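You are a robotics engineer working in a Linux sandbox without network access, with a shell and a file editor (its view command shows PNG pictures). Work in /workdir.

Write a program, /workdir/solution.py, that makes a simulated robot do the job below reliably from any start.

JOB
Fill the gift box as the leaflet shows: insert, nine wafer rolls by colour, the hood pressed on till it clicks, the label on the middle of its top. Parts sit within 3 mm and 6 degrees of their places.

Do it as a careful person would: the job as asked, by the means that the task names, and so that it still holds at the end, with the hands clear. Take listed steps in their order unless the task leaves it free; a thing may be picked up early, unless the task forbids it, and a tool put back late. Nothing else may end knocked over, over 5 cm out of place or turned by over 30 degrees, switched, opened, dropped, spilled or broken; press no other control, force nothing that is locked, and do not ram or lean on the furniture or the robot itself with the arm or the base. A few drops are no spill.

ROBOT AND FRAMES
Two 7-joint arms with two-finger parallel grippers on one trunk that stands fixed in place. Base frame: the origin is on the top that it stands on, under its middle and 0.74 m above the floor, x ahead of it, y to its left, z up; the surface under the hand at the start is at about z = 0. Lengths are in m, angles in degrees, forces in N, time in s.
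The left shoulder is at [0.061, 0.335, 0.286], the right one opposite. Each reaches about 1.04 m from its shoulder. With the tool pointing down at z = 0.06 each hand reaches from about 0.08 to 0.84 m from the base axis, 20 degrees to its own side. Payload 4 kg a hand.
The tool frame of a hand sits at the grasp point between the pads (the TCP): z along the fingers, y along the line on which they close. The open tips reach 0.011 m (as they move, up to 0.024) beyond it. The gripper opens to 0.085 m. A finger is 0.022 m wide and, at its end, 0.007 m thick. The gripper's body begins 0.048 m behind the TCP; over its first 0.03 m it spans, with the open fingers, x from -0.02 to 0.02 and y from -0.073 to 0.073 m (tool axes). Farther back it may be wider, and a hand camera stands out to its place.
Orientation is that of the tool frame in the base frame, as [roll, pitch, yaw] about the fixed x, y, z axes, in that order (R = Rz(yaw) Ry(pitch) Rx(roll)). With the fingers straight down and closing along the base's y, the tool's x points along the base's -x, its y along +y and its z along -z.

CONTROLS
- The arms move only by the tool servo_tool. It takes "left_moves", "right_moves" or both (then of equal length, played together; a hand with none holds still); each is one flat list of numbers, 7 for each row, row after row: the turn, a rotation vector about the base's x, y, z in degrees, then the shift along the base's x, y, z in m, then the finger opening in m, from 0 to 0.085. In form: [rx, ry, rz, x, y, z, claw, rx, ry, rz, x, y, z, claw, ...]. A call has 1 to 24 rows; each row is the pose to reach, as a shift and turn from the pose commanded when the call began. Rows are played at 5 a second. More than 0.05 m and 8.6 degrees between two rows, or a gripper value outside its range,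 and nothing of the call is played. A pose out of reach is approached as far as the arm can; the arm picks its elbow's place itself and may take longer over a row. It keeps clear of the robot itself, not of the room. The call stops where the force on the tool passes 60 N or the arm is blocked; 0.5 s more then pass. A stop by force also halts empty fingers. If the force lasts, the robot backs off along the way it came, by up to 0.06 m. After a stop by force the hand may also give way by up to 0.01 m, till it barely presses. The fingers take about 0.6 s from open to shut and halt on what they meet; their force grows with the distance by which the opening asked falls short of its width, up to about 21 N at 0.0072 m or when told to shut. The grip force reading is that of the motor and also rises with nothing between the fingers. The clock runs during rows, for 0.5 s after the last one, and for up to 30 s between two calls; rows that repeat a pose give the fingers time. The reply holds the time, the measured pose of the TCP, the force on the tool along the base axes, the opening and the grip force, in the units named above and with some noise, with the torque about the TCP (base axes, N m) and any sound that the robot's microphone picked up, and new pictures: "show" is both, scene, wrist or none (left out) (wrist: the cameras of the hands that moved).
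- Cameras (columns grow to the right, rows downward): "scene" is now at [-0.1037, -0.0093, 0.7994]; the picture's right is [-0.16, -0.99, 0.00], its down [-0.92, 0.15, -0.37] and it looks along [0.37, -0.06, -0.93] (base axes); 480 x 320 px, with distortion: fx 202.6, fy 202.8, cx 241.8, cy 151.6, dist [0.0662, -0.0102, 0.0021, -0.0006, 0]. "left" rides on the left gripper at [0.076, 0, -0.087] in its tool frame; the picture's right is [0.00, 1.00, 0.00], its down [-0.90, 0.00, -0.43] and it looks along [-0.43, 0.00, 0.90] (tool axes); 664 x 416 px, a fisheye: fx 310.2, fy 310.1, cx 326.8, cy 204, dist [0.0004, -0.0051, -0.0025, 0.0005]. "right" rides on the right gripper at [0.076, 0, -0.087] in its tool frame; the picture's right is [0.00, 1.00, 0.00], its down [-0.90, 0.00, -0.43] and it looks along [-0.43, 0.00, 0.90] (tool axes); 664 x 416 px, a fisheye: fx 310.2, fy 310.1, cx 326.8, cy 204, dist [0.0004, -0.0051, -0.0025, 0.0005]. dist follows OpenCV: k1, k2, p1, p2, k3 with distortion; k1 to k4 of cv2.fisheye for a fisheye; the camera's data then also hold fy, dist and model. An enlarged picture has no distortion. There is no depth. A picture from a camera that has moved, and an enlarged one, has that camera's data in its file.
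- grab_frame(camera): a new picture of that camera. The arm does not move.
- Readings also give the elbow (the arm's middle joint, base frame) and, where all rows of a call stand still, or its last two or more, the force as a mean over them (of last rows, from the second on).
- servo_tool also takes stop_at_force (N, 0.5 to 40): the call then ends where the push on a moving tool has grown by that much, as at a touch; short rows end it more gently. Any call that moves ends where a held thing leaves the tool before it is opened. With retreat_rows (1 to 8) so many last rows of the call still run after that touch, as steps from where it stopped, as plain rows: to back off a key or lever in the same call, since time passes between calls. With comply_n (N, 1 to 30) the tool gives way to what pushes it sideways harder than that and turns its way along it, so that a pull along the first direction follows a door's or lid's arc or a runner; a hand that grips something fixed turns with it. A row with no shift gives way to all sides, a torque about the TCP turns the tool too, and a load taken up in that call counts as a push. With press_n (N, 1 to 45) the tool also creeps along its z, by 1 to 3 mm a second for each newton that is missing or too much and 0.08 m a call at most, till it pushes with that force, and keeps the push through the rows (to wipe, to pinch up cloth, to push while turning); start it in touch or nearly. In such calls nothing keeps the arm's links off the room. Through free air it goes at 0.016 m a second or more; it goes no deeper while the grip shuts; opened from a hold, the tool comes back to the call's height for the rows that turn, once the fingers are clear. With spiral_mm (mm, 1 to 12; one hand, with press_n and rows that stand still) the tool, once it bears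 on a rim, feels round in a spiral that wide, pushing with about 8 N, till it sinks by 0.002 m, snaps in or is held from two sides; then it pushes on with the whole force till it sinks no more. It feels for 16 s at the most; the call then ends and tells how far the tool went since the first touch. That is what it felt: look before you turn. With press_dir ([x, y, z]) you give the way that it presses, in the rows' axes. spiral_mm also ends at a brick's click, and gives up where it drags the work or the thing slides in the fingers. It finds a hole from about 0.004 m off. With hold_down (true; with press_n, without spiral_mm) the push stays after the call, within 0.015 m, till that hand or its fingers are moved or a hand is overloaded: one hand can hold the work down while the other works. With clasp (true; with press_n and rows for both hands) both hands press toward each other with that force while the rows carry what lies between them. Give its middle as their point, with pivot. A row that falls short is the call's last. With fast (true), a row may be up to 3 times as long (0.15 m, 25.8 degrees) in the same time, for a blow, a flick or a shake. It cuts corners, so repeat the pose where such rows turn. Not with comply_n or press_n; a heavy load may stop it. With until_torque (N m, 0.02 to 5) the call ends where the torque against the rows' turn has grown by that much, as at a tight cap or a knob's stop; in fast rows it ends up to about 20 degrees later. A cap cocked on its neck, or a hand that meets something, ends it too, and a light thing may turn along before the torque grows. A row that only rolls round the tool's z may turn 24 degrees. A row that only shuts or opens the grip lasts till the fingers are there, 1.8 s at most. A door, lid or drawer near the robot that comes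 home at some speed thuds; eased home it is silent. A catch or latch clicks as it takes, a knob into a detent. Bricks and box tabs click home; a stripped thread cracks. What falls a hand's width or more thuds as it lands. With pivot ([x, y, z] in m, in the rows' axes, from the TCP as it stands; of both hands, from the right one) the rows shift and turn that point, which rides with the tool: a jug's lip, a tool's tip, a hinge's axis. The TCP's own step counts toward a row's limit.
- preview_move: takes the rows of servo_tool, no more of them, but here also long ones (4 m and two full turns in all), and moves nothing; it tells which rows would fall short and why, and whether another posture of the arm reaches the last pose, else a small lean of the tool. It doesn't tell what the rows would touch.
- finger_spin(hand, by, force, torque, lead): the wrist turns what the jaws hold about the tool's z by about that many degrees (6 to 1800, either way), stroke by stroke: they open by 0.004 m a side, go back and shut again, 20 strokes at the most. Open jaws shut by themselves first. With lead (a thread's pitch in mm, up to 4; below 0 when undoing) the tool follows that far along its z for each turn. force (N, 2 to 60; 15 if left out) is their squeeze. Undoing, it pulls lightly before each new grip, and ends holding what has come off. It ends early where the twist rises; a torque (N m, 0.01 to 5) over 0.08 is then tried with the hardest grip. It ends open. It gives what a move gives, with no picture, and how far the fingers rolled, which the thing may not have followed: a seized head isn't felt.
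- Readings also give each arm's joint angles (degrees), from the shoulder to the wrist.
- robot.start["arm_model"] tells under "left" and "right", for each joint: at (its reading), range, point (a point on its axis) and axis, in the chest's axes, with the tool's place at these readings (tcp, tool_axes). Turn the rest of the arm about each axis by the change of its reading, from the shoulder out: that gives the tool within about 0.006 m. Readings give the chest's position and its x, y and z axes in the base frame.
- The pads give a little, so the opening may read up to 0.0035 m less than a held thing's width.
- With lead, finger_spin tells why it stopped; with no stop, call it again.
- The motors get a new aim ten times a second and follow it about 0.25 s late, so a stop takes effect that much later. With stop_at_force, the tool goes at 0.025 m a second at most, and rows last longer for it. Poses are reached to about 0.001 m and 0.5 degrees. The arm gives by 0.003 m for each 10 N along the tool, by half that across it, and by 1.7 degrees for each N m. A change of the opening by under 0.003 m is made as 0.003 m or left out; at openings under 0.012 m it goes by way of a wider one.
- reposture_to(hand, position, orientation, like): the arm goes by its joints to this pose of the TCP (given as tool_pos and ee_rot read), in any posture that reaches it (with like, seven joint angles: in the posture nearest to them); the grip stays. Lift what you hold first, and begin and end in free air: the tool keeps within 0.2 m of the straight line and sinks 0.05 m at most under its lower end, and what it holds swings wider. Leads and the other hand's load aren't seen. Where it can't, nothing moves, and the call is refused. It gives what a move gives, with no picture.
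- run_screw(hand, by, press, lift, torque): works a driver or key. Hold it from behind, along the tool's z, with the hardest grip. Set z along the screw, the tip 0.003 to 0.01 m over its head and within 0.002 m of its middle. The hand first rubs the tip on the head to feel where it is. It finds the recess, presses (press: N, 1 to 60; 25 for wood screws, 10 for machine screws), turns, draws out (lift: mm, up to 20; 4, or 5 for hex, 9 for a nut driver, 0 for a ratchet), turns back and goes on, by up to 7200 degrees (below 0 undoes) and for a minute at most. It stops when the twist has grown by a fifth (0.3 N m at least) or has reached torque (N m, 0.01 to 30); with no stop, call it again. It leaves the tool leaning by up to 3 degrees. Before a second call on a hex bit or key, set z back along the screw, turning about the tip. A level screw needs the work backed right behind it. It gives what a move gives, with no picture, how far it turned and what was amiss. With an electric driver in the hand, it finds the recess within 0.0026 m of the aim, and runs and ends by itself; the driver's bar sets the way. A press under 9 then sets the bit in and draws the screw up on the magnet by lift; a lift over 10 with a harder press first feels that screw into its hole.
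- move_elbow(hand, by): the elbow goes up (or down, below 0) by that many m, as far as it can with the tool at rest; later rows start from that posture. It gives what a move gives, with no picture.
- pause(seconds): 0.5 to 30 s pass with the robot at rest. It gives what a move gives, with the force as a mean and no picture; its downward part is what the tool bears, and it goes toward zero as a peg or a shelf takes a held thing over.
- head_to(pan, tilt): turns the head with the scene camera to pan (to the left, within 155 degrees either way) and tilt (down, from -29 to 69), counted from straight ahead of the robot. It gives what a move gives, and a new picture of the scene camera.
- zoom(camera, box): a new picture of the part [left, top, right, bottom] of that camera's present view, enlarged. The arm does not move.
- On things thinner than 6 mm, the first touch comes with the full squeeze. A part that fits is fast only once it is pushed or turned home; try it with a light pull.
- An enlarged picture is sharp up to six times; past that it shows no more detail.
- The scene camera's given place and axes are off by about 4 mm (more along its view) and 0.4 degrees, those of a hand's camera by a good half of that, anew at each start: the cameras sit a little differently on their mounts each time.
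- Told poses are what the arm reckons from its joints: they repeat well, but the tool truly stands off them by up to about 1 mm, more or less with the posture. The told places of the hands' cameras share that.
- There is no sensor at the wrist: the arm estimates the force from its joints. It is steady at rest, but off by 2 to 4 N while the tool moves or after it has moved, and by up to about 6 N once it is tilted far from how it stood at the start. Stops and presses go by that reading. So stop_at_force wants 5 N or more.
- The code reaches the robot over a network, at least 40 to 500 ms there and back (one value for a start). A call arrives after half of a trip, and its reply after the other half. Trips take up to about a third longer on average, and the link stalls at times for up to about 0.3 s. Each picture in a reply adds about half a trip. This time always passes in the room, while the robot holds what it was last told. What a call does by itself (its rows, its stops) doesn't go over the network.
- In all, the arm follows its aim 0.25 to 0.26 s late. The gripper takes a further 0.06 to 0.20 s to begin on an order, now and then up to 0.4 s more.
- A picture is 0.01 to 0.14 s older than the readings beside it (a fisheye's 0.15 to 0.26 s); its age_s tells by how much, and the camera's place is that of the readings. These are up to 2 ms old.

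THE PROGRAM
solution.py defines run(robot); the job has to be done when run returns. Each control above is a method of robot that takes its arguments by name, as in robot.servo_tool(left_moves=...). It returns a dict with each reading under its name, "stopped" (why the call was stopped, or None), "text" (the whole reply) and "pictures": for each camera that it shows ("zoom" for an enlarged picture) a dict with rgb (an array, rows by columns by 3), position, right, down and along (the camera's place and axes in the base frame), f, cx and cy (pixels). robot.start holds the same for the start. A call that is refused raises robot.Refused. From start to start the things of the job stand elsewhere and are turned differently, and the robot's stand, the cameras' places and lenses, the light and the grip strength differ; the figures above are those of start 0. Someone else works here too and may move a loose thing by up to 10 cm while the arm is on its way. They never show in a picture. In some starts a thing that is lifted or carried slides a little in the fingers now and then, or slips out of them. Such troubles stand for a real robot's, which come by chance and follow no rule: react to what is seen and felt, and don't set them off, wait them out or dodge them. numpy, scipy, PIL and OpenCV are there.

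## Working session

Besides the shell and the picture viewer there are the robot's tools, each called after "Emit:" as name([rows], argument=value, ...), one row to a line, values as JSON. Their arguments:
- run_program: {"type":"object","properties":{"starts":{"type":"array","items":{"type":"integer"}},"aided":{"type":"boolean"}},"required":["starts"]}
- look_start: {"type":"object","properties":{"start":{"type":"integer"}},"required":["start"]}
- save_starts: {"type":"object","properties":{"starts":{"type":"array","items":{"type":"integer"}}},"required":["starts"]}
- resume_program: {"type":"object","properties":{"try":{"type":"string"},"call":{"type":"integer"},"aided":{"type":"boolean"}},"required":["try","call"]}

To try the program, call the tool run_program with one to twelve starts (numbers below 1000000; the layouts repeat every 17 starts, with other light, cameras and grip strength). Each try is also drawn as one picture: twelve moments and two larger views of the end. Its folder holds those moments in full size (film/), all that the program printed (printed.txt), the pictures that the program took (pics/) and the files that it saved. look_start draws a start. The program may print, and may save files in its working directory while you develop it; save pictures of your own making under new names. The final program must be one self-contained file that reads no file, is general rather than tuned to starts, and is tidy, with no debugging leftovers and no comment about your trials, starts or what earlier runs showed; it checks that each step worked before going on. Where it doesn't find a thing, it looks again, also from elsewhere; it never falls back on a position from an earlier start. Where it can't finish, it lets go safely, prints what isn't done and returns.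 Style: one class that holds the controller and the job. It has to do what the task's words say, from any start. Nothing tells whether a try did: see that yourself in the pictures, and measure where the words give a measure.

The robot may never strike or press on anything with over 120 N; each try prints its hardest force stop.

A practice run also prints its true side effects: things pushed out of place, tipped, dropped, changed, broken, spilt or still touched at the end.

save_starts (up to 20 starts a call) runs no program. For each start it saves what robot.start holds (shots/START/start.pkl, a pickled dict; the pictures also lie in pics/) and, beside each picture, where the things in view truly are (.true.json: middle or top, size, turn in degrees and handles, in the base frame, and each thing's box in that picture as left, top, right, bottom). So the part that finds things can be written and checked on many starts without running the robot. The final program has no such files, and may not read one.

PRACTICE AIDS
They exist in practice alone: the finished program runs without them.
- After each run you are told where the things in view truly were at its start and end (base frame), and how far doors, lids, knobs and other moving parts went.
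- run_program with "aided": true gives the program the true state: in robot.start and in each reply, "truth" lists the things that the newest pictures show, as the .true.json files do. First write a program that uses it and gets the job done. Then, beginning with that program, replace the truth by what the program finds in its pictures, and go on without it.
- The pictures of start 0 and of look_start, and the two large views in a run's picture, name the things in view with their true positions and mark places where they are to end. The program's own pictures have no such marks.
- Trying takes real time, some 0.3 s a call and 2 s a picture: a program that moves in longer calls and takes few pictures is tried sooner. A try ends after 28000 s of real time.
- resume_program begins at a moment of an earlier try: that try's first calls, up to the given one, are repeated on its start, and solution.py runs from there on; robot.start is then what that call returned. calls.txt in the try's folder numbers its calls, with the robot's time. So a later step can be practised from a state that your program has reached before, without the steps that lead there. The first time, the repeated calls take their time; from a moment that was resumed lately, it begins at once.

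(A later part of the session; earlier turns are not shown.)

Emit:
run_program(starts=[29,30,31,32,33,34,35,36,37,38,39,40], aided=true)

```text
start 29: the program ran to its end; ended at 794 s after 405 calls; force stops 0; side effects: none; picture: runs/042_start29/film.png
truly, at the start (base frame, m): gift box base middle [0.241, 0.054, 0.01], turned 10.0 degrees; holed insert middle [0.18, 0.302, 0.015], turned -87.0 degrees; pink wafer roll middle [0.215, -0.068, 0.048], turned -90.0 degrees; pink wafer roll middle [0.215, -0.12, 0.048], turned -90.0 degrees; pink wafer roll middle [0.215, -0.172, 0.048], turned -90.0 degrees; pink wafer roll middle [0.265, -0.068, 0.048], turned -90.0 degrees; chocolate wafer roll middle [0.265, -0.12, 0.048], turned -90.0 degrees; chocolate wafer roll middle [0.265, -0.172, 0.048], turned -90.0 degrees; green wafer roll middle [0.315, -0.068, 0.048], turned -90.0 degrees; green wafer roll middle [0.315, -0.12, 0.048], turned -90.0 degrees; green wafer roll middle [0.315, -0.172, 0.048], turned -90.0 degrees; gift label middle [0.387, 0.157, 0.046], turned -103.0 degrees; clear hood middle [0.334, 0.293, 0.043], turned -36.0 degrees; leaflet middle [0.585, 0.195, 0.133], turned -88.0 degrees; label block middle [0.412, 0.151, 0.023], turned -103.0 degrees; roll rack middle [0.265, -0.12, 0.015], turned -90.0 degrees
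truly, at the end (base frame, m): gift box base middle [0.246, 0.056, 0.01], turned 9.0 degrees; holed insert middle [0.246, 0.055, 0.019], turned 9.0 degrees; pink wafer roll middle [0.184, 0.033, 0.047], turned -80.0 degrees; pink wafer roll middle [0.228, 0.064, 0.047], turned -80.0 degrees; pink wafer roll middle [0.311, 0.054, 0.047], turned -65.0 degrees; pink wafer roll middle [0.26, 0.07, 0.047], turned -80.0 degrees; chocolate wafer roll middle [0.216, 0.038, 0.047], turned -65.0 degrees; chocolate wafer roll middle [0.28, 0.048, 0.047], turned -65.0 degrees; green wafer roll middle [0.196, 0.06, 0.047], turned -65.0 degrees; green wafer roll middle [0.247, 0.042, 0.047], turned -66.0 degrees; green wafer roll middle [0.291, 0.075, 0.047], turned -65.0 degrees; gift label middle [0.246, 0.055, 0.096], turned 160.0 degrees; clear hood middle [0.246, 0.056, 0.053], turned 9.0 degrees; tea towel middle [0.224, 0.67, 0.023], its own corners [[0.286, 0.771, 0.034], [0.172, 0.753, 0.001], [0.217, 0.622, 0.058], [0.32, 0.606, 0.005]], 26% lying open; roll rack middle [0.265, -0.12, 0.015], turned -90.0 degrees
The gift box is filled, shut and labelled.

start 30: the program ran to its end; ended at 810 s after 417 calls; force stops 0; side effects: none; picture: runs/042_start30/film.png
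truly, at the start (base frame, m): gift box base middle [0.197, 0.014, 0.01], turned 137.0 degrees; holed insert middle [0.162, 0.322, 0.015], turned 79.0 degrees; pink wafer roll middle [0.165, -0.118, 0.048], turned -90.0 degrees; pink wafer roll middle [0.165, -0.17, 0.048], turned -90.0 degrees; pink wafer roll middle [0.165, -0.222, 0.048], turned -90.0 degrees; pink wafer roll middle [0.215, -0.118, 0.048], turned -90.0 degrees; chocolate wafer roll middle [0.215, -0.17, 0.048], turned -90.0 degrees; chocolate wafer roll middle [0.215, -0.222, 0.048], turned -90.0 degrees; green wafer roll middle [0.265, -0.118, 0.048], turned -90.0 degrees; green wafer roll middle [0.265, -0.17, 0.048], turned -90.0 degrees; green wafer roll middle [0.265, -0.222, 0.048], turned -90.0 degrees; gift label middle [0.342, 0.103, 0.046], turned -81.0 degrees; clear hood middle [0.281, 0.342, 0.043], turned 102.0 degrees; leaflet middle [0.528, 0.087, 0.133], turned -88.0 degrees; label block middle [0.367, 0.107, 0.023], turned -81.0 degrees; roll rack middle [0.215, -0.17, 0.015], turned -90.0 degrees
truly, at the end (base frame, m): gift box base middle [0.201, 0.013, 0.01], turned 138.0 degrees; holed insert middle [0.202, 0.014, 0.019], turned -42.0 degrees; pink wafer roll middle [0.221, 0.011, 0.047], turned -86.0 degrees; pink wafer roll middle [0.241, -0.038, 0.047], turned 78.0 degrees; pink wafer roll middle [0.146, 0.049, 0.047], turned -87.0 degrees; pink wafer roll middle [0.197, 0.033, 0.047], turned -72.0 degrees; chocolate wafer roll middle [0.169, 0.026, 0.047], turned -57.0 degrees; chocolate wafer roll middle [0.217, -0.017, 0.047], turned 93.0 degrees; green wafer roll middle [0.174, 0.055, 0.047], turned -58.0 degrees; green wafer roll middle [0.193, 0.005, 0.047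], turned -58.0 degrees; green wafer roll middle [0.246, -0.01, 0.047], turned -57.0 degrees; gift label middle [0.202, 0.013, 0.096], turned 135.0 degrees; clear hood middle [0.201, 0.013, 0.053], turned -42.0 degrees; tea towel middle [0.174, 0.62, 0.023], its own corners [[0.236, 0.721, 0.034], [0.122, 0.703, 0.001], [0.167, 0.572, 0.058], [0.27, 0.556, 0.005]], 26% lying open; roll rack middle [0.215, -0.17, 0.015], turned -90.0 degrees
Trouble: no hand can take the insert.
The gift box is filled, shut and labelled.

start 31: the program ran to its end; ended at 754 s after 389 calls; force stops 0; side effects: none; picture: runs/042_start31/film.png
truly, at the start (base frame, m): gift box base middle [0.32, 0.041, 0.01], turned -10.0 degrees; holed insert middle [0.243, 0.205, 0.015], turned -96.0 degrees; pink wafer roll middle [0.261, -0.17, 0.048], turned -89.0 degrees; pink wafer roll middle [0.262, -0.222, 0.048], turned -89.0 degrees; pink wafer roll middle [0.262, -0.274, 0.048], turned -89.0 degrees; pink wafer roll middle [0.311, -0.169, 0.048], turned -89.0 degrees; chocolate wafer roll middle [0.312, -0.221, 0.048], turned -89.0 degrees; chocolate wafer roll middle [0.312, -0.273, 0.048], turned -89.0 degrees; green wafer roll middle [0.361, -0.169, 0.048], turned -89.0 degrees; green wafer roll middle [0.362, -0.221, 0.048], turned -89.0 degrees; green wafer roll middle [0.362, -0.273, 0.048], turned -89.0 degrees; gift label middle [0.433, 0.047, 0.046], turned -91.0 degrees; clear hood middle [0.356, 0.249, 0.043], turned -93.0 degrees; roll rack middle [0.312, -0.221, 0.015], turned -89.0 degrees; label block middle [0.459, 0.046, 0.023], turned -91.0 degrees; leaflet middle [0.608, -0.006, 0.133], turned -91.0 degrees
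truly, at the end (base frame, m): gift box base middle [0.32, 0.041, 0.01], turned -8.0 degrees; holed insert middle [0.32, 0.041, 0.019], turned 172.0 degrees; pink wafer roll middle [0.258, 0.062, 0.047], turned -68.0 degrees; pink wafer roll middle [0.385, 0.044, 0.047], turned -68.0 degrees; pink wafer roll middle [0.302, 0.031, 0.047], turned -54.0 degrees; pink wafer roll middle [0.334, 0.026, 0.047], turned -68.0 degrees; chocolate wafer roll middle [0.291, 0.058, 0.047], turned -55.0 degrees; chocolate wafer roll middle [0.354, 0.049, 0.047], turned -53.0 degrees; green wafer roll middle [0.365, 0.022, 0.047], turned -68.0 degrees; green wafer roll middle [0.323, 0.054, 0.047], turned -54.0 degrees; green wafer roll middle [0.271, 0.035, 0.047], turned -38.0 degrees; gift label middle [0.32, 0.04, 0.096], turned 175.0 degrees; clear hood middle [0.32, 0.041, 0.053], turned 172.0 degrees; tea towel middle [0.274, 0.569, 0.023], its own corners [[0.337, 0.671, 0.034], [0.222, 0.653, 0.001], [0.267, 0.522, 0.058], [0.371, 0.506, 0.005]], 26% lying open; roll rack middle [0.312, -0.221, 0.015], turned -89.0 degrees
The gift box is filled, shut and labelled.

start 32: the program ran to its end; ended at 755 s after 429 calls; force stops 0; side effects: none; picture: runs/042_start32/film.png
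truly, at the start (base frame, m): gift box base middle [0.237, 0.052, 0.01], turned 152.0 degrees; holed insert middle [0.188, 0.314, 0.015], turned 65.0 degrees; pink wafer roll middle [0.215, -0.118, 0.048], turned -90.0 degrees; pink wafer roll middle [0.215, -0.17, 0.048], turned -90.0 degrees; pink wafer roll middle [0.215, -0.222, 0.048], turned -90.0 degrees; pink wafer roll middle [0.265, -0.118, 0.048], turned -90.0 degrees; chocolate wafer roll middle [0.265, -0.17, 0.048], turned -90.0 degrees; chocolate wafer roll middle [0.265, -0.222, 0.048], turned -90.0 degrees; green wafer roll middle [0.315, -0.118, 0.048], turned -90.0 degrees; green wafer roll middle [0.315, -0.17, 0.048], turned -90.0 degrees; green wafer roll middle [0.315, -0.222, 0.048], turned -90.0 degrees; gift label middle [0.375, 0.086, 0.046], turned -91.0 degrees; clear hood middle [0.33, 0.282, 0.043], turned -93.0 degrees; label block middle [0.401, 0.086, 0.023], turned -91.0 degrees; leaflet middle [0.572, -0.021, 0.133], turned -86.0 degrees; roll rack middle [0.265, -0.17, 0.015], turned -90.0 degrees
truly, at the end (base frame, m): gift box base middle [0.241, 0.052, 0.01], turned 151.0 degrees; holed insert middle [0.242, 0.053, 0.019], turned -29.0 degrees; pink wafer roll middle [0.233, 0.071, 0.047], turned -74.0 degrees; pink wafer roll middle [0.179, 0.073, 0.047], turned 106.0 degrees; pink wafer roll middle [0.293, 0.013, 0.047], turned -59.0 degrees; pink wafer roll middle [0.262, 0.056, 0.047], turned -75.0 degrees; chocolate wafer roll middle [0.208, 0.058, 0.047], turned -58.0 degrees; chocolate wafer roll middle [0.264, 0.028, 0.047], turned -59.0 degrees; green wafer roll middle [0.205, 0.087, 0.047], turned -59.0 degrees; green wafer roll middle [0.289, 0.041, 0.047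], turned -59.0 degrees; green wafer roll middle [0.236, 0.043, 0.047], turned -45.0 degrees; gift label middle [0.242, 0.053, 0.096], turned 152.0 degrees; clear hood middle [0.241, 0.052, 0.053], turned -29.0 degrees; tea towel middle [0.224, 0.62, 0.023], its own corners [[0.286, 0.721, 0.034], [0.172, 0.703, 0.001], [0.217, 0.572, 0.058], [0.32, 0.556, 0.005]], 26% lying open; roll rack middle [0.265, -0.17, 0.015], turned -90.0 degrees
Trouble: the right hand did not get through: stopped in row 4 (right hand): the held thing left the tool; the commanded pose is now the measured one.
The gift box is filled, shut and labelled.

start 33: the program ran to its end; ended at 743 s after 406 calls; force stops 0; side effects: none; picture: runs/042_start33/film.png
truly, at the start (base frame, m): gift box base middle [0.287, -0.141, 0.01], turned -175.0 degrees; holed insert middle [0.267, 0.055, 0.015], turned 150.0 degrees; pink wafer roll middle [0.265, -0.268, 0.048], turned -90.0 degrees; pink wafer roll middle [0.265, -0.32, 0.048], turned -90.0 degrees; pink wafer roll middle [0.265, -0.372, 0.048], turned -90.0 degrees; pink wafer roll middle [0.315, -0.268, 0.048], turned -90.0 degrees; chocolate wafer roll middle [0.315, -0.32, 0.048], turned -90.0 degrees; chocolate wafer roll middle [0.315, -0.372, 0.048], turned -90.0 degrees; green wafer roll middle [0.365, -0.268, 0.048], turned -90.0 degrees; green wafer roll middle [0.365, -0.32, 0.048], turned -90.0 degrees; green wafer roll middle [0.365, -0.372, 0.048], turned -90.0 degrees; gift label middle [0.405, 0.02, 0.046], turned -123.0 degrees; clear hood middle [0.362, 0.189, 0.043], turned 171.0 degrees; roll rack middle [0.315, -0.32, 0.015], turned -90.0 degrees; label block middle [0.427, 0.006,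 0.023], turned -123.0 degrees; leaflet middle [0.643, -0.189, 0.133], turned -90.0 degrees
truly, at the end (base frame, m): gift box base middle [0.288, -0.141, 0.01], turned -174.0 degrees; holed insert middle [0.288, -0.142, 0.019], turned 6.0 degrees; pink wafer roll middle [0.271, -0.133, 0.047], turned -24.0 degrees; pink wafer roll middle [0.303, -0.129, 0.047], turned -10.0 degrees; pink wafer roll middle [0.225, -0.161, 0.047], turned -24.0 degrees; pink wafer roll middle [0.353, -0.148, 0.047], turned -68.0 degrees; chocolate wafer roll middle [0.32, -0.151, 0.047], turned -54.0 degrees; chocolate wafer roll middle [0.257, -0.158, 0.047], turned -39.0 degrees; green wafer roll middle [0.239, -0.135, 0.047], turned -54.0 degrees; green wafer roll middle [0.334, -0.125, 0.047], turned -54.0 degrees; green wafer roll middle [0.289, -0.155, 0.047], turned -40.0 degrees; gift label middle [0.289, -0.141, 0.096], turned 169.0 degrees; clear hood middle [0.288, -0.141, 0.053], turned -174.0 degrees; tea towel middle [0.274, 0.47, 0.023], its own corners [[0.336, 0.571, 0.034], [0.222, 0.553, 0.001], [0.267, 0.422, 0.058], [0.37, 0.406, 0.005]], 26% lying open; roll rack middle [0.315, -0.32, 0.015], turned -90.0 degrees; leaflet middle [0.643, -0.189, 0.133], turned -90.0 degrees
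The label lies 3.2 mm off the middle of the hood.
The gift box is filled, shut and labelled.

start 34: the program ran to its end; ended at 734 s after 408 calls; force stops 0; side effects: none; picture: runs/042_start34/film.png
truly, at the start (base frame, m): gift box base middle [0.246, -0.003, 0.01], turned 116.0 degrees; holed insert middle [0.193, 0.294, 0.015], turned -115.0 degrees; pink wafer roll middle [0.215, -0.168, 0.048], turned -90.0 degrees; pink wafer roll middle [0.215, -0.22, 0.048], turned -90.0 degrees; pink wafer roll middle [0.215, -0.272, 0.048], turned -90.0 degrees; pink wafer roll middle [0.265, -0.168, 0.048], turned -90.0 degrees; chocolate wafer roll middle [0.265, -0.22, 0.048], turned -90.0 degrees; chocolate wafer roll middle [0.265, -0.272, 0.048], turned -90.0 degrees; green wafer roll middle [0.315, -0.168, 0.048], turned -90.0 degrees; green wafer roll middle [0.315, -0.22, 0.048], turned -90.0 degrees; green wafer roll middle [0.315, -0.272, 0.048], turned -90.0 degrees; gift label middle [0.385, 0.103, 0.046], turned -104.0 degrees; clear hood middle [0.309, 0.214, 0.043], turned -93.0 degrees; leaflet middle [0.58, -0.001, 0.133], turned -88.0 degrees; label block middle [0.41, 0.097, 0.023], turned -104.0 degrees; roll rack middle [0.265, -0.22, 0.015], turned -90.0 degrees
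truly, at the end (base frame, m): gift box base middle [0.247, -0.003, 0.01], turned 117.0 degrees; holed insert middle [0.247, -0.003, 0.019], turned -63.0 degrees; pink wafer roll middle [0.266, -0.011, 0.047], turned -108.0 degrees; pink wafer roll middle [0.251, 0.017, 0.047], turned -93.0 degrees; pink wafer roll middle [0.207, 0.049, 0.047], turned 87.0 degrees; pink wafer roll middle [0.265, -0.065, 0.047], turned -78.0 degrees; chocolate wafer roll middle [0.251, -0.038, 0.047], turned -62.0 degrees; chocolate wafer roll middle [0.221, 0.019, 0.047], turned -47.0 degrees; green wafer roll middle [0.236, -0.009, 0.047], turned -63.0 degrees; green wafer roll middle [0.236, 0.046, 0.047], turned -49.0 degrees; green wafer roll middle [0.28, -0.04, 0.047], turned -46.0 degrees; gift label middle [0.247, -0.003, 0.096], turned 133.0 degrees; clear hood middle [0.247, -0.003, 0.053], turned -63.0 degrees; tea towel middle [0.224, 0.57, 0.023], its own corners [[0.286, 0.671, 0.034], [0.172, 0.653, 0.001], [0.217, 0.522, 0.058], [0.32, 0.506, 0.005]], 26% lying open; roll rack middle [0.265, -0.22, 0.015], turned -90.0 degrees
The gift box is filled, shut and labelled.

start 35: the program ran to its end; ended at 761 s after 421 calls; force stops 0; side effects: none; picture: runs/042_start35/film.png
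truly, at the start (base frame, m): gift box base middle [0.293, -0.139, 0.01], turned 40.0 degrees; holed insert middle [0.23, 0.103, 0.015], turned -94.0 degrees; pink wafer roll middle [0.265, -0.268, 0.048], turned -90.0 degrees; pink wafer roll middle [0.265, -0.32, 0.048], turned -90.0 degrees; pink wafer roll middle [0.265, -0.372, 0.048], turned -90.0 degrees; pink wafer roll middle [0.315, -0.268, 0.048], turned -90.0 degrees; chocolate wafer roll middle [0.315, -0.32, 0.048], turned -90.0 degrees; chocolate wafer roll middle [0.315, -0.372, 0.048], turned -90.0 degrees; green wafer roll middle [0.365, -0.268, 0.048], turned -90.0 degrees; green wafer roll middle [0.365, -0.32, 0.048], turned -90.0 degrees; green wafer roll middle [0.365, -0.372, 0.048], turned -90.0 degrees; gift label middle [0.42, -0.031, 0.046], turned -89.0 degrees; clear hood middle [0.376, 0.118, 0.043], turned -70.0 degrees; leaflet middle [0.632, -0.025, 0.133], turned -90.0 degrees; label block middle [0.446, -0.031, 0.023], turned -89.0 degrees; roll rack middle [0.315, -0.32, 0.015], turned -90.0 degrees
truly, at the end (base frame, m): gift box base middle [0.293, -0.141, 0.01], turned 41.0 degrees; holed insert middle [0.293, -0.14, 0.019], turned -140.0 degrees; pink wafer roll middle [0.289, -0.161, 0.047], turned -154.0 degrees; pink wafer roll middle [0.334, -0.09, 0.047], turned 25.0 degrees; pink wafer roll middle [0.237, -0.172, 0.047], turned 41.0 degrees; pink wafer roll middle [0.313, -0.139, 0.047], turned -65.0 degrees; chocolate wafer roll middle [0.261, -0.153, 0.047], turned -49.0 degrees; chocolate wafer roll middle [0.31, -0.11, 0.047], turned -34.0 degrees; green wafer roll middle [0.338, -0.119, 0.047], turned -64.0 degrees; green wafer roll middle [0.286, -0.131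, 0.047], turned -49.0 degrees; green wafer roll middle [0.265, -0.181, 0.047], turned -49.0 degrees; gift label middle [0.293, -0.141, 0.096], turned 45.0 degrees; clear hood middle [0.293, -0.141, 0.053], turned -139.0 degrees; tea towel middle [0.274, 0.469, 0.023], its own corners [[0.337, 0.571, 0.034], [0.222, 0.553, 0.001], [0.267, 0.422, 0.058], [0.371, 0.406, 0.005]], 26% lying open; roll rack middle [0.315, -0.32, 0.015], turned -90.0 degrees
Trouble: the hood is not in the hand as it should be.
The gift box is filled, shut and labelled.

start 36: the program ran to its end; ended at 105 s after 105 calls; force stops 0; side effects: none; picture: runs/042_start36/film.png
truly, at the start (base frame, m): gift box base middle [0.245, 0.01, 0.01], turned -46.0 degrees; holed insert middle [0.216, 0.294, 0.015], turned -84.0 degrees; pink wafer roll middle [0.215, -0.168, 0.048], turned -90.0 degrees; pink wafer roll middle [0.215, -0.22, 0.048], turned -90.0 degrees; pink wafer roll middle [0.215, -0.272, 0.048], turned -90.0 degrees; pink wafer roll middle [0.265, -0.168, 0.048], turned -90.0 degrees; chocolate wafer roll middle [0.265, -0.22, 0.048], turned -90.0 degrees; chocolate wafer roll middle [0.265, -0.272, 0.048], turned -90.0 degrees; green wafer roll middle [0.315, -0.168, 0.048], turned -90.0 degrees; green wafer roll middle [0.315, -0.22, 0.048], turned -90.0 degrees; green wafer roll middle [0.315, -0.272, 0.048], turned -90.0 degrees; gift label middle [0.362, 0.056, 0.046], turned -67.0 degrees; clear hood middle [0.298, 0.275, 0.043], turned -93.0 degrees; label block middle [0.386, 0.066, 0.023], turned -67.0 degrees; leaflet middle [0.59, -0.071, 0.133], turned -90.0 degrees; roll rack middle [0.265, -0.22, 0.015], turned -90.0 degrees
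truly, at the end (base frame, m): gift box base middle [0.245, 0.01, 0.01], turned -46.0 degrees; holed insert middle [0.216, 0.294, 0.015], turned -84.0 degrees; pink wafer roll middle [0.215, -0.168, 0.048], turned -90.0 degrees; pink wafer roll middle [0.215, -0.22, 0.048], turned -90.0 degrees; pink wafer roll middle [0.215, -0.272, 0.048], turned -90.0 degrees; pink wafer roll middle [0.265, -0.168, 0.048], turned -90.0 degrees; chocolate wafer roll middle [0.265, -0.22, 0.048], turned -90.0 degrees; chocolate wafer roll middle [0.265, -0.272, 0.048], turned -90.0 degrees; green wafer roll middle [0.315, -0.168, 0.048], turned -90.0 degrees; green wafer roll middle [0.315, -0.22, 0.048], turned -90.0 degrees; green wafer roll middle [0.315, -0.272, 0.048], turned -90.0 degrees; gift label middle [0.362, 0.056, 0.046], turned -67.0 degrees; clear hood middle [0.298, 0.275, 0.043], turned -93.0 degrees; tea towel middle [0.224, 0.569, 0.023], its own corners [[0.287, 0.671, 0.034], [0.172, 0.653, 0.001], [0.217, 0.522, 0.058], [0.321, 0.506, 0.005]], 26% lying open; roll rack middle [0.265, -0.22, 0.015], turned -90.0 degrees
Trouble: not found: block.
Trouble: not found: block.
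Trouble: not found: block.
Trouble: not found: block.
Trouble: not found: block.
Not done: left camera, right camera, insert, pink rolls, chocolate rolls, green rolls, hood, pressing the hood, label, pressing the label

start 37: the program ran to its end; ended at 768 s after 387 calls; force stops 0; side effects: none; picture: runs/042_start37/film.png
truly, at the start (base frame, m): gift box base middle [0.212, -0.076, 0.01], turned -91.0 degrees; holed insert middle [0.136, 0.199, 0.015], turned -96.0 degrees; pink wafer roll middle [0.165, -0.218, 0.048], turned -90.0 degrees; pink wafer roll middle [0.165, -0.27, 0.048], turned -90.0 degrees; pink wafer roll middle [0.165, -0.322, 0.048], turned -90.0 degrees; pink wafer roll middle [0.215, -0.218, 0.048], turned -90.0 degrees; chocolate wafer roll middle [0.215, -0.27, 0.048], turned -90.0 degrees; chocolate wafer roll middle [0.215, -0.322, 0.048], turned -90.0 degrees; green wafer roll middle [0.265, -0.218, 0.048], turned -90.0 degrees; green wafer roll middle [0.265, -0.27, 0.048], turned -90.0 degrees; green wafer roll middle [0.265, -0.322, 0.048], turned -90.0 degrees; gift label middle [0.298, 0.011, 0.046], turned -74.0 degrees; clear hood middle [0.263, 0.188, 0.043], turned -85.0 degrees; leaflet middle [0.521, -0.157, 0.133], turned -85.0 degrees; label block middle [0.323, 0.018, 0.023], turned -74.0 degrees; roll rack middle [0.215, -0.27, 0.015], turned -90.0 degrees
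truly, at the end (base frame, m): gift box base middle [0.213, -0.073, 0.01], turned -91.0 degrees; holed insert middle [0.213, -0.074, 0.019], turned 89.0 degrees; pink wafer roll middle [0.225, -0.138, 0.047], turned 179.0 degrees; pink wafer roll middle [0.2, -0.089, 0.047], turned 59.0 degrees; pink wafer roll middle [0.202, -0.058, 0.047], turned -91.0 degrees; pink wafer roll middle [0.226, -0.01, 0.047], turned -121.0 degrees; chocolate wafer roll middle [0.225, -0.106, 0.047], turned -106.0 degrees; chocolate wafer roll middle [0.226, -0.042, 0.047], turned -91.0 degrees; green wafer roll middle [0.226, -0.073, 0.047], turned -61.0 degrees; green wafer roll middle [0.2, -0.122, 0.047], turned -76.0 degrees; green wafer roll middle [0.201, -0.025, 0.047], turned -61.0 degrees; gift label middle [0.211, -0.071, 0.096], turned 145.0 degrees; clear hood middle [0.213, -0.073, 0.053], turned -91.0 degrees; tea towel middle [0.174, 0.52, 0.023], its own corners [[0.236, 0.621, 0.034], [0.122, 0.603, 0.001], [0.167, 0.472, 0.058], [0.27, 0.456, 0.005]], 26% lying open; roll rack middle [0.215, -0.27, 0.015], turned -90.0 degrees; leaflet middle [0.521, -0.157, 0.133], turned -85.0 degrees
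The gift box is filled, shut and labelled.

start 38: the program ran to its end; ended at 851 s after 403 calls; force stops 0; side effects: none; picture: runs/042_start38/film.png
truly, at the start (base frame, m): gift box base middle [0.277, -0.093, 0.01], turned 157.0 degrees; holed insert middle [0.235, 0.137, 0.015], turned -52.0 degrees; pink wafer roll middle [0.265, -0.218, 0.048], turned -90.0 degrees; pink wafer roll middle [0.265, -0.27, 0.048], turned -90.0 degrees; pink wafer roll middle [0.265, -0.322, 0.048], turned -90.0 degrees; pink wafer roll middle [0.315, -0.218, 0.048], turned -90.0 degrees; chocolate wafer roll middle [0.315, -0.27, 0.048], turned -90.0 degrees; chocolate wafer roll middle [0.315, -0.322, 0.048], turned -90.0 degrees; green wafer roll middle [0.365, -0.218, 0.048], turned -90.0 degrees; green wafer roll middle [0.365, -0.27, 0.048], turned -90.0 degrees; green wafer roll middle [0.365, -0.322, 0.048], turned -90.0 degrees; gift label middle [0.41, 0.001, 0.046], turned -75.0 degrees; clear hood middle [0.353, 0.225, 0.043], turned 88.0 degrees; leaflet middle [0.62, -0.056, 0.133], turned -86.0 degrees; label block middle [0.435, 0.008, 0.023], turned -75.0 degrees; roll rack middle [0.315, -0.27, 0.015], turned -90.0 degrees
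truly, at the end (base frame, m): gift box base middle [0.28, -0.091, 0.01], turned 157.0 degrees; holed insert middle [0.28, -0.091, 0.019], turned -23.0 degrees; pink wafer roll middle [0.271, -0.073, 0.047], turned -69.0 degrees; pink wafer roll middle [0.334, -0.127, 0.047], turned -68.0 degrees; pink wafer roll middle [0.216, -0.076, 0.047], turned 157.0 degrees; pink wafer roll middle [0.3, -0.085, 0.047], turned -68.0 degrees; chocolate wafer roll middle [0.304, -0.115, 0.047], turned -68.0 degrees; chocolate wafer roll middle [0.245, -0.089, 0.047], turned -54.0 degrees; green wafer roll middle [0.241, -0.06, 0.047], turned -54.0 degrees; green wafer roll middle [0.329, -0.098, 0.047], turned -54.0 degrees; green wafer roll middle [0.275, -0.102, 0.047], turned -53.0 degrees; gift label middle [0.28, -0.092, 0.096], turned 163.0 degrees; clear hood middle [0.28, -0.091, 0.053], turned 157.0 degrees; tea towel middle [0.274, 0.519, 0.023], its own corners [[0.337, 0.621, 0.034], [0.222, 0.603, 0.001], [0.267, 0.472, 0.058], [0.371, 0.456, 0.005]], 26% lying open; roll rack middle [0.315, -0.27, 0.015], turned -90.0 degrees
The gift box is filled, shut and labelled.

start 39: the program ran to its end; ended at 705 s after 391 calls; force stops 0; side effects: none; picture: runs/042_start39/film.png
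truly, at the start (base frame, m): gift box base middle [0.265, 0.066, 0.01], turned -173.0 degrees; holed insert middle [0.194, 0.294, 0.015], turned -105.0 degrees; pink wafer roll middle [0.215, -0.068, 0.048], turned -90.0 degrees; pink wafer roll middle [0.215, -0.12, 0.048], turned -90.0 degrees; pink wafer roll middle [0.215, -0.172, 0.048], turned -90.0 degrees; pink wafer roll middle [0.265, -0.068, 0.048], turned -90.0 degrees; chocolate wafer roll middle [0.265, -0.12, 0.048], turned -90.0 degrees; chocolate wafer roll middle [0.265, -0.172, 0.048], turned -90.0 degrees; green wafer roll middle [0.315, -0.068, 0.048], turned -90.0 degrees; green wafer roll middle [0.315, -0.12, 0.048], turned -90.0 degrees; green wafer roll middle [0.315, -0.172, 0.048], turned -90.0 degrees; gift label middle [0.382, 0.156, 0.046], turned -95.0 degrees; clear hood middle [0.336, 0.305, 0.043], turned 132.0 degrees; leaflet middle [0.562, 0.037, 0.133], turned -92.0 degrees; label block middle [0.408, 0.153, 0.023], turned -95.0 degrees; roll rack middle [0.265, -0.12, 0.015], turned -90.0 degrees
truly, at the end (base frame, m): gift box base middle [0.264, 0.068, 0.01], turned -172.0 degrees; holed insert middle [0.264, 0.068, 0.019], turned -172.0 degrees; pink wafer roll middle [0.25, 0.054, 0.047], turned -82.0 degrees; pink wafer roll middle [0.327, 0.088, 0.047], turned -82.0 degrees; pink wafer roll middle [0.199, 0.07, 0.047], turned -38.0 degrees; pink wafer roll middle [0.282, 0.057, 0.047], turned -82.0 degrees; chocolate wafer roll middle [0.231, 0.076, 0.047], turned -66.0 degrees; chocolate wafer roll middle [0.294, 0.084, 0.047], turned -68.0 degrees; green wafer roll middle [0.218, 0.049, 0.047], turned -67.0 degrees; green wafer roll middle [0.263, 0.08,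 0.047], turned -68.0 degrees; green wafer roll middle [0.314, 0.062, 0.047], turned -66.0 degrees; gift label middle [0.264, 0.067, 0.096], turned 25.0 degrees; clear hood middle [0.264, 0.068, 0.053], turned -172.0 degrees; tea towel middle [0.224, 0.669, 0.023], its own corners [[0.287, 0.771, 0.034], [0.172, 0.753, 0.001], [0.217, 0.622, 0.058], [0.321, 0.606, 0.005]], 26% lying open; roll rack middle [0.265, -0.12, 0.015], turned -90.0 degrees
The gift box is filled, shut and labelled.

start 40: the program ran to its end; ended at 669 s after 395 calls; force stops 0; side effects: none; picture: runs/042_start40/film.png
truly, at the start (base frame, m): gift box base middle [0.229, -0.049, 0.01], turned -75.0 degrees; holed insert middle [0.14, 0.191, 0.015], turned -68.0 degrees; pink wafer roll middle [0.16, -0.216, 0.048], turned -88.0 degrees; pink wafer roll middle [0.162, -0.268, 0.048], turned -88.0 degrees; pink wafer roll middle [0.163, -0.32, 0.048], turned -88.0 degrees; pink wafer roll middle [0.21, -0.215, 0.048], turned -88.0 degrees; chocolate wafer roll middle [0.212, -0.267, 0.048], turned -88.0 degrees; chocolate wafer roll middle [0.213, -0.319, 0.048], turned -88.0 degrees; green wafer roll middle [0.26, -0.213, 0.048], turned -88.0 degrees; green wafer roll middle [0.262, -0.265, 0.048], turned -88.0 degrees; green wafer roll middle [0.263, -0.317, 0.048], turned -88.0 degrees; gift label middle [0.331, 0.059, 0.046], turned -99.0 degrees; clear hood middle [0.279, 0.232, 0.043], turned -96.0 degrees; leaflet middle [0.528, -0.085, 0.133], turned -86.0 degrees; label block middle [0.357, 0.055, 0.023], turned -99.0 degrees; roll rack middle [0.212, -0.267, 0.015], turned -88.0 degrees
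truly, at the end (base frame, m): gift box base middle [0.228, -0.045, 0.01], turned -75.0 degrees; holed insert middle [0.228, -0.046, 0.019], turned 105.0 degrees; pink wafer roll middle [0.256, -0.105, 0.047], turned -164.0 degrees; pink wafer roll middle [0.222, -0.064, 0.047], turned -103.0 degrees; pink wafer roll middle [0.214, -0.034, 0.047], turned -73.0 degrees; pink wafer roll middle [0.223, 0.02, 0.047], turned -102.0 degrees; chocolate wafer roll middle [0.249, -0.073, 0.047], turned -92.0 degrees; chocolate wafer roll middle [0.232, -0.013, 0.047], turned -73.0 degrees; green wafer roll middle [0.24, -0.042, 0.047], turned -61.0 degrees; green wafer roll middle [0.23, -0.096, 0.047], turned -59.0 degrees; green wafer roll middle [0.204, -0.002, 0.047], turned -43.0 degrees; gift label middle [0.228, -0.045, 0.096], turned 135.0 degrees; clear hood middle [0.228, -0.045, 0.053], turned -75.0 degrees; tea towel middle [0.174, 0.52, 0.023], its own corners [[0.236, 0.621, 0.034], [0.122, 0.603, 0.001], [0.167, 0.472, 0.058], [0.27, 0.456, 0.005]], 26% lying open; roll rack middle [0.212, -0.267, 0.015], turned -88.0 degrees; leaflet middle [0.528, -0.085, 0.133], turned -86.0 degrees
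The gift box is filled, shut and labelled.
```

```bash
cd /workdir; cat dev/sm.sh; bash dev/sm.sh runs/042_* | cut -c1-330
```

```text
# sm.sh runs... : one-glance summary
for r in "$@"; do echo "== $r $(tail -1 $r/printed.txt | cut -c1-80)"; grep -E '^! |REFUSED|stays False|thud|crack|left the tool|Traceback' $r/log.txt | sed -E 's/.*(#[0-9]+) .* g ([0-9.]+ [0-9.]+).*left the tool.*/\1 left-tool g \2/' | awk '{k=$0; sub(/^! [a-z_]+: /,"",k)} k!=p{print} {p=k}' | cut -c1-130 | head -${N:-8}; grep '^V' $r/log.txt | sed -E 's/ +/ /g; s/rolls.*time/time/' | cut -c1-200; done
== runs/042_start29 The gift box is filled, shut and labelled.
  z137 stays False
  z262 stays False
V nsert [-0.2 -1. 19. ] y0 t0 | hood [ 0. 0. 53.] y0 t0 | label [-0.2 -1. 96. ] y-29 t0 | time 793.3
== runs/042_start30 The gift box is filled, shut and labelled.
! fetch_part: no hand can take the insert
V nsert [-0.1 -1.4 19. ] y0 t0 | hood [ 0. 0. 53.] y0 t0 | label [-0.7 -0.7 96. ] y-3 t0 | time 810.0
== runs/042_start31 The gift box is filled, shut and labelled.
V nsert [ 0. 0. 19.] y0 t0 | hood [ 0. 0. 53.] y0 t0 | label [ 0.1 -1. 96. ] y3 t0 | time 753.9
== runs/042_start32 The gift box is filled, shut and labelled.
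#49 left-tool g 44.0 0.1
! aim_part: the right hand did not get through: stopped in row 4 (right hand): the held thing left the tool; the commanded pose is
  z124 stays False
V nsert [-0.4 -1.4 19. ] y0 t0 | hood [ 0. -0. 53.] y0 t0 | label [-0.4 -1.4 96. ] y1 t0 | time 754.9
== runs/042_start33 The gift box is filled, shut and labelled.
  #342 REFUSED reposture_to it found no way there; nothing moved
V nsert [ 0.1 1. 19. ] y0 t0 | hood [ 0. 0. 53.] y0 t0 | label [-1. 0.1 96. ] y-17 t0 | time 743.2
== runs/042_start34 The gift box is filled, shut and labelled.
  #346 REFUSED reposture_to it found no way there; nothing moved
V nsert [ 0. 0. 19.] y0 t0 | hood [ 0. 0. 53.] y0 t0 | label [ 0. 0. 96.] y16 t0 | time 734.2
== runs/042_start35 The gift box is filled, shut and labelled.
  z113 stays False
! aim_part: the hood is not in the hand as it should be
V nsert [ 0.7 0.8 19. ] y-1 t0 | hood [ 0. 0. 53.] y0 t0 | label [ 0. 0. 96.] y4 t0 | time 760.4
== runs/042_start36 Not done: left camera, right camera, insert, pink rolls, chocolate rolls, green 
! survey: not found: block
V nsert [-224.4 176.4 15. ] y-38 t0 | hood [-153.8 222.2 43. ] y-47 t0 | label [ 48.2 116.1 46. ] y-21 t0 | time 102.3
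== runs/042_start37 The gift box is filled, shut and labelled.
V nsert [ 1. 0. 19.] y0 t0 | hood [ 0. 0. 53.] y0 t0 | label [-2. -2. 96.] y56 t0 | time 767.9
== runs/042_start38 The gift box is filled, shut and labelled.
  z114 stays False
  #341 REFUSED reposture_to it found no way there; nothing moved
V nsert [ 0. 0. 19.] y0 t0 | hood [ 0. 0. 53.] y0 t0 | label [-0.4 0.9 96. ] y6 t0 | time 850.6
== runs/042_start39 The gift box is filled, shut and labelled.
  #329 REFUSED reposture_to it found no way there; nothing moved
V nsert [ 0. -0. 19.] y0 t0 | hood [ 0. -0. 53.] y0 t0 | label [ 0.1 1. 96. ] y17 t0 | time 705.1
== runs/042_start40 The gift box is filled, shut and labelled.
  z232 stays False
  #333 REFUSED reposture_to it found no way there; nothing moved
V nsert [ 1. -0.3 19. ] y0 t0 | hood [ 0. 0. 53.] y0 t0 | label [ 0. 0. 96.] y30 t0 | time 668.9
```

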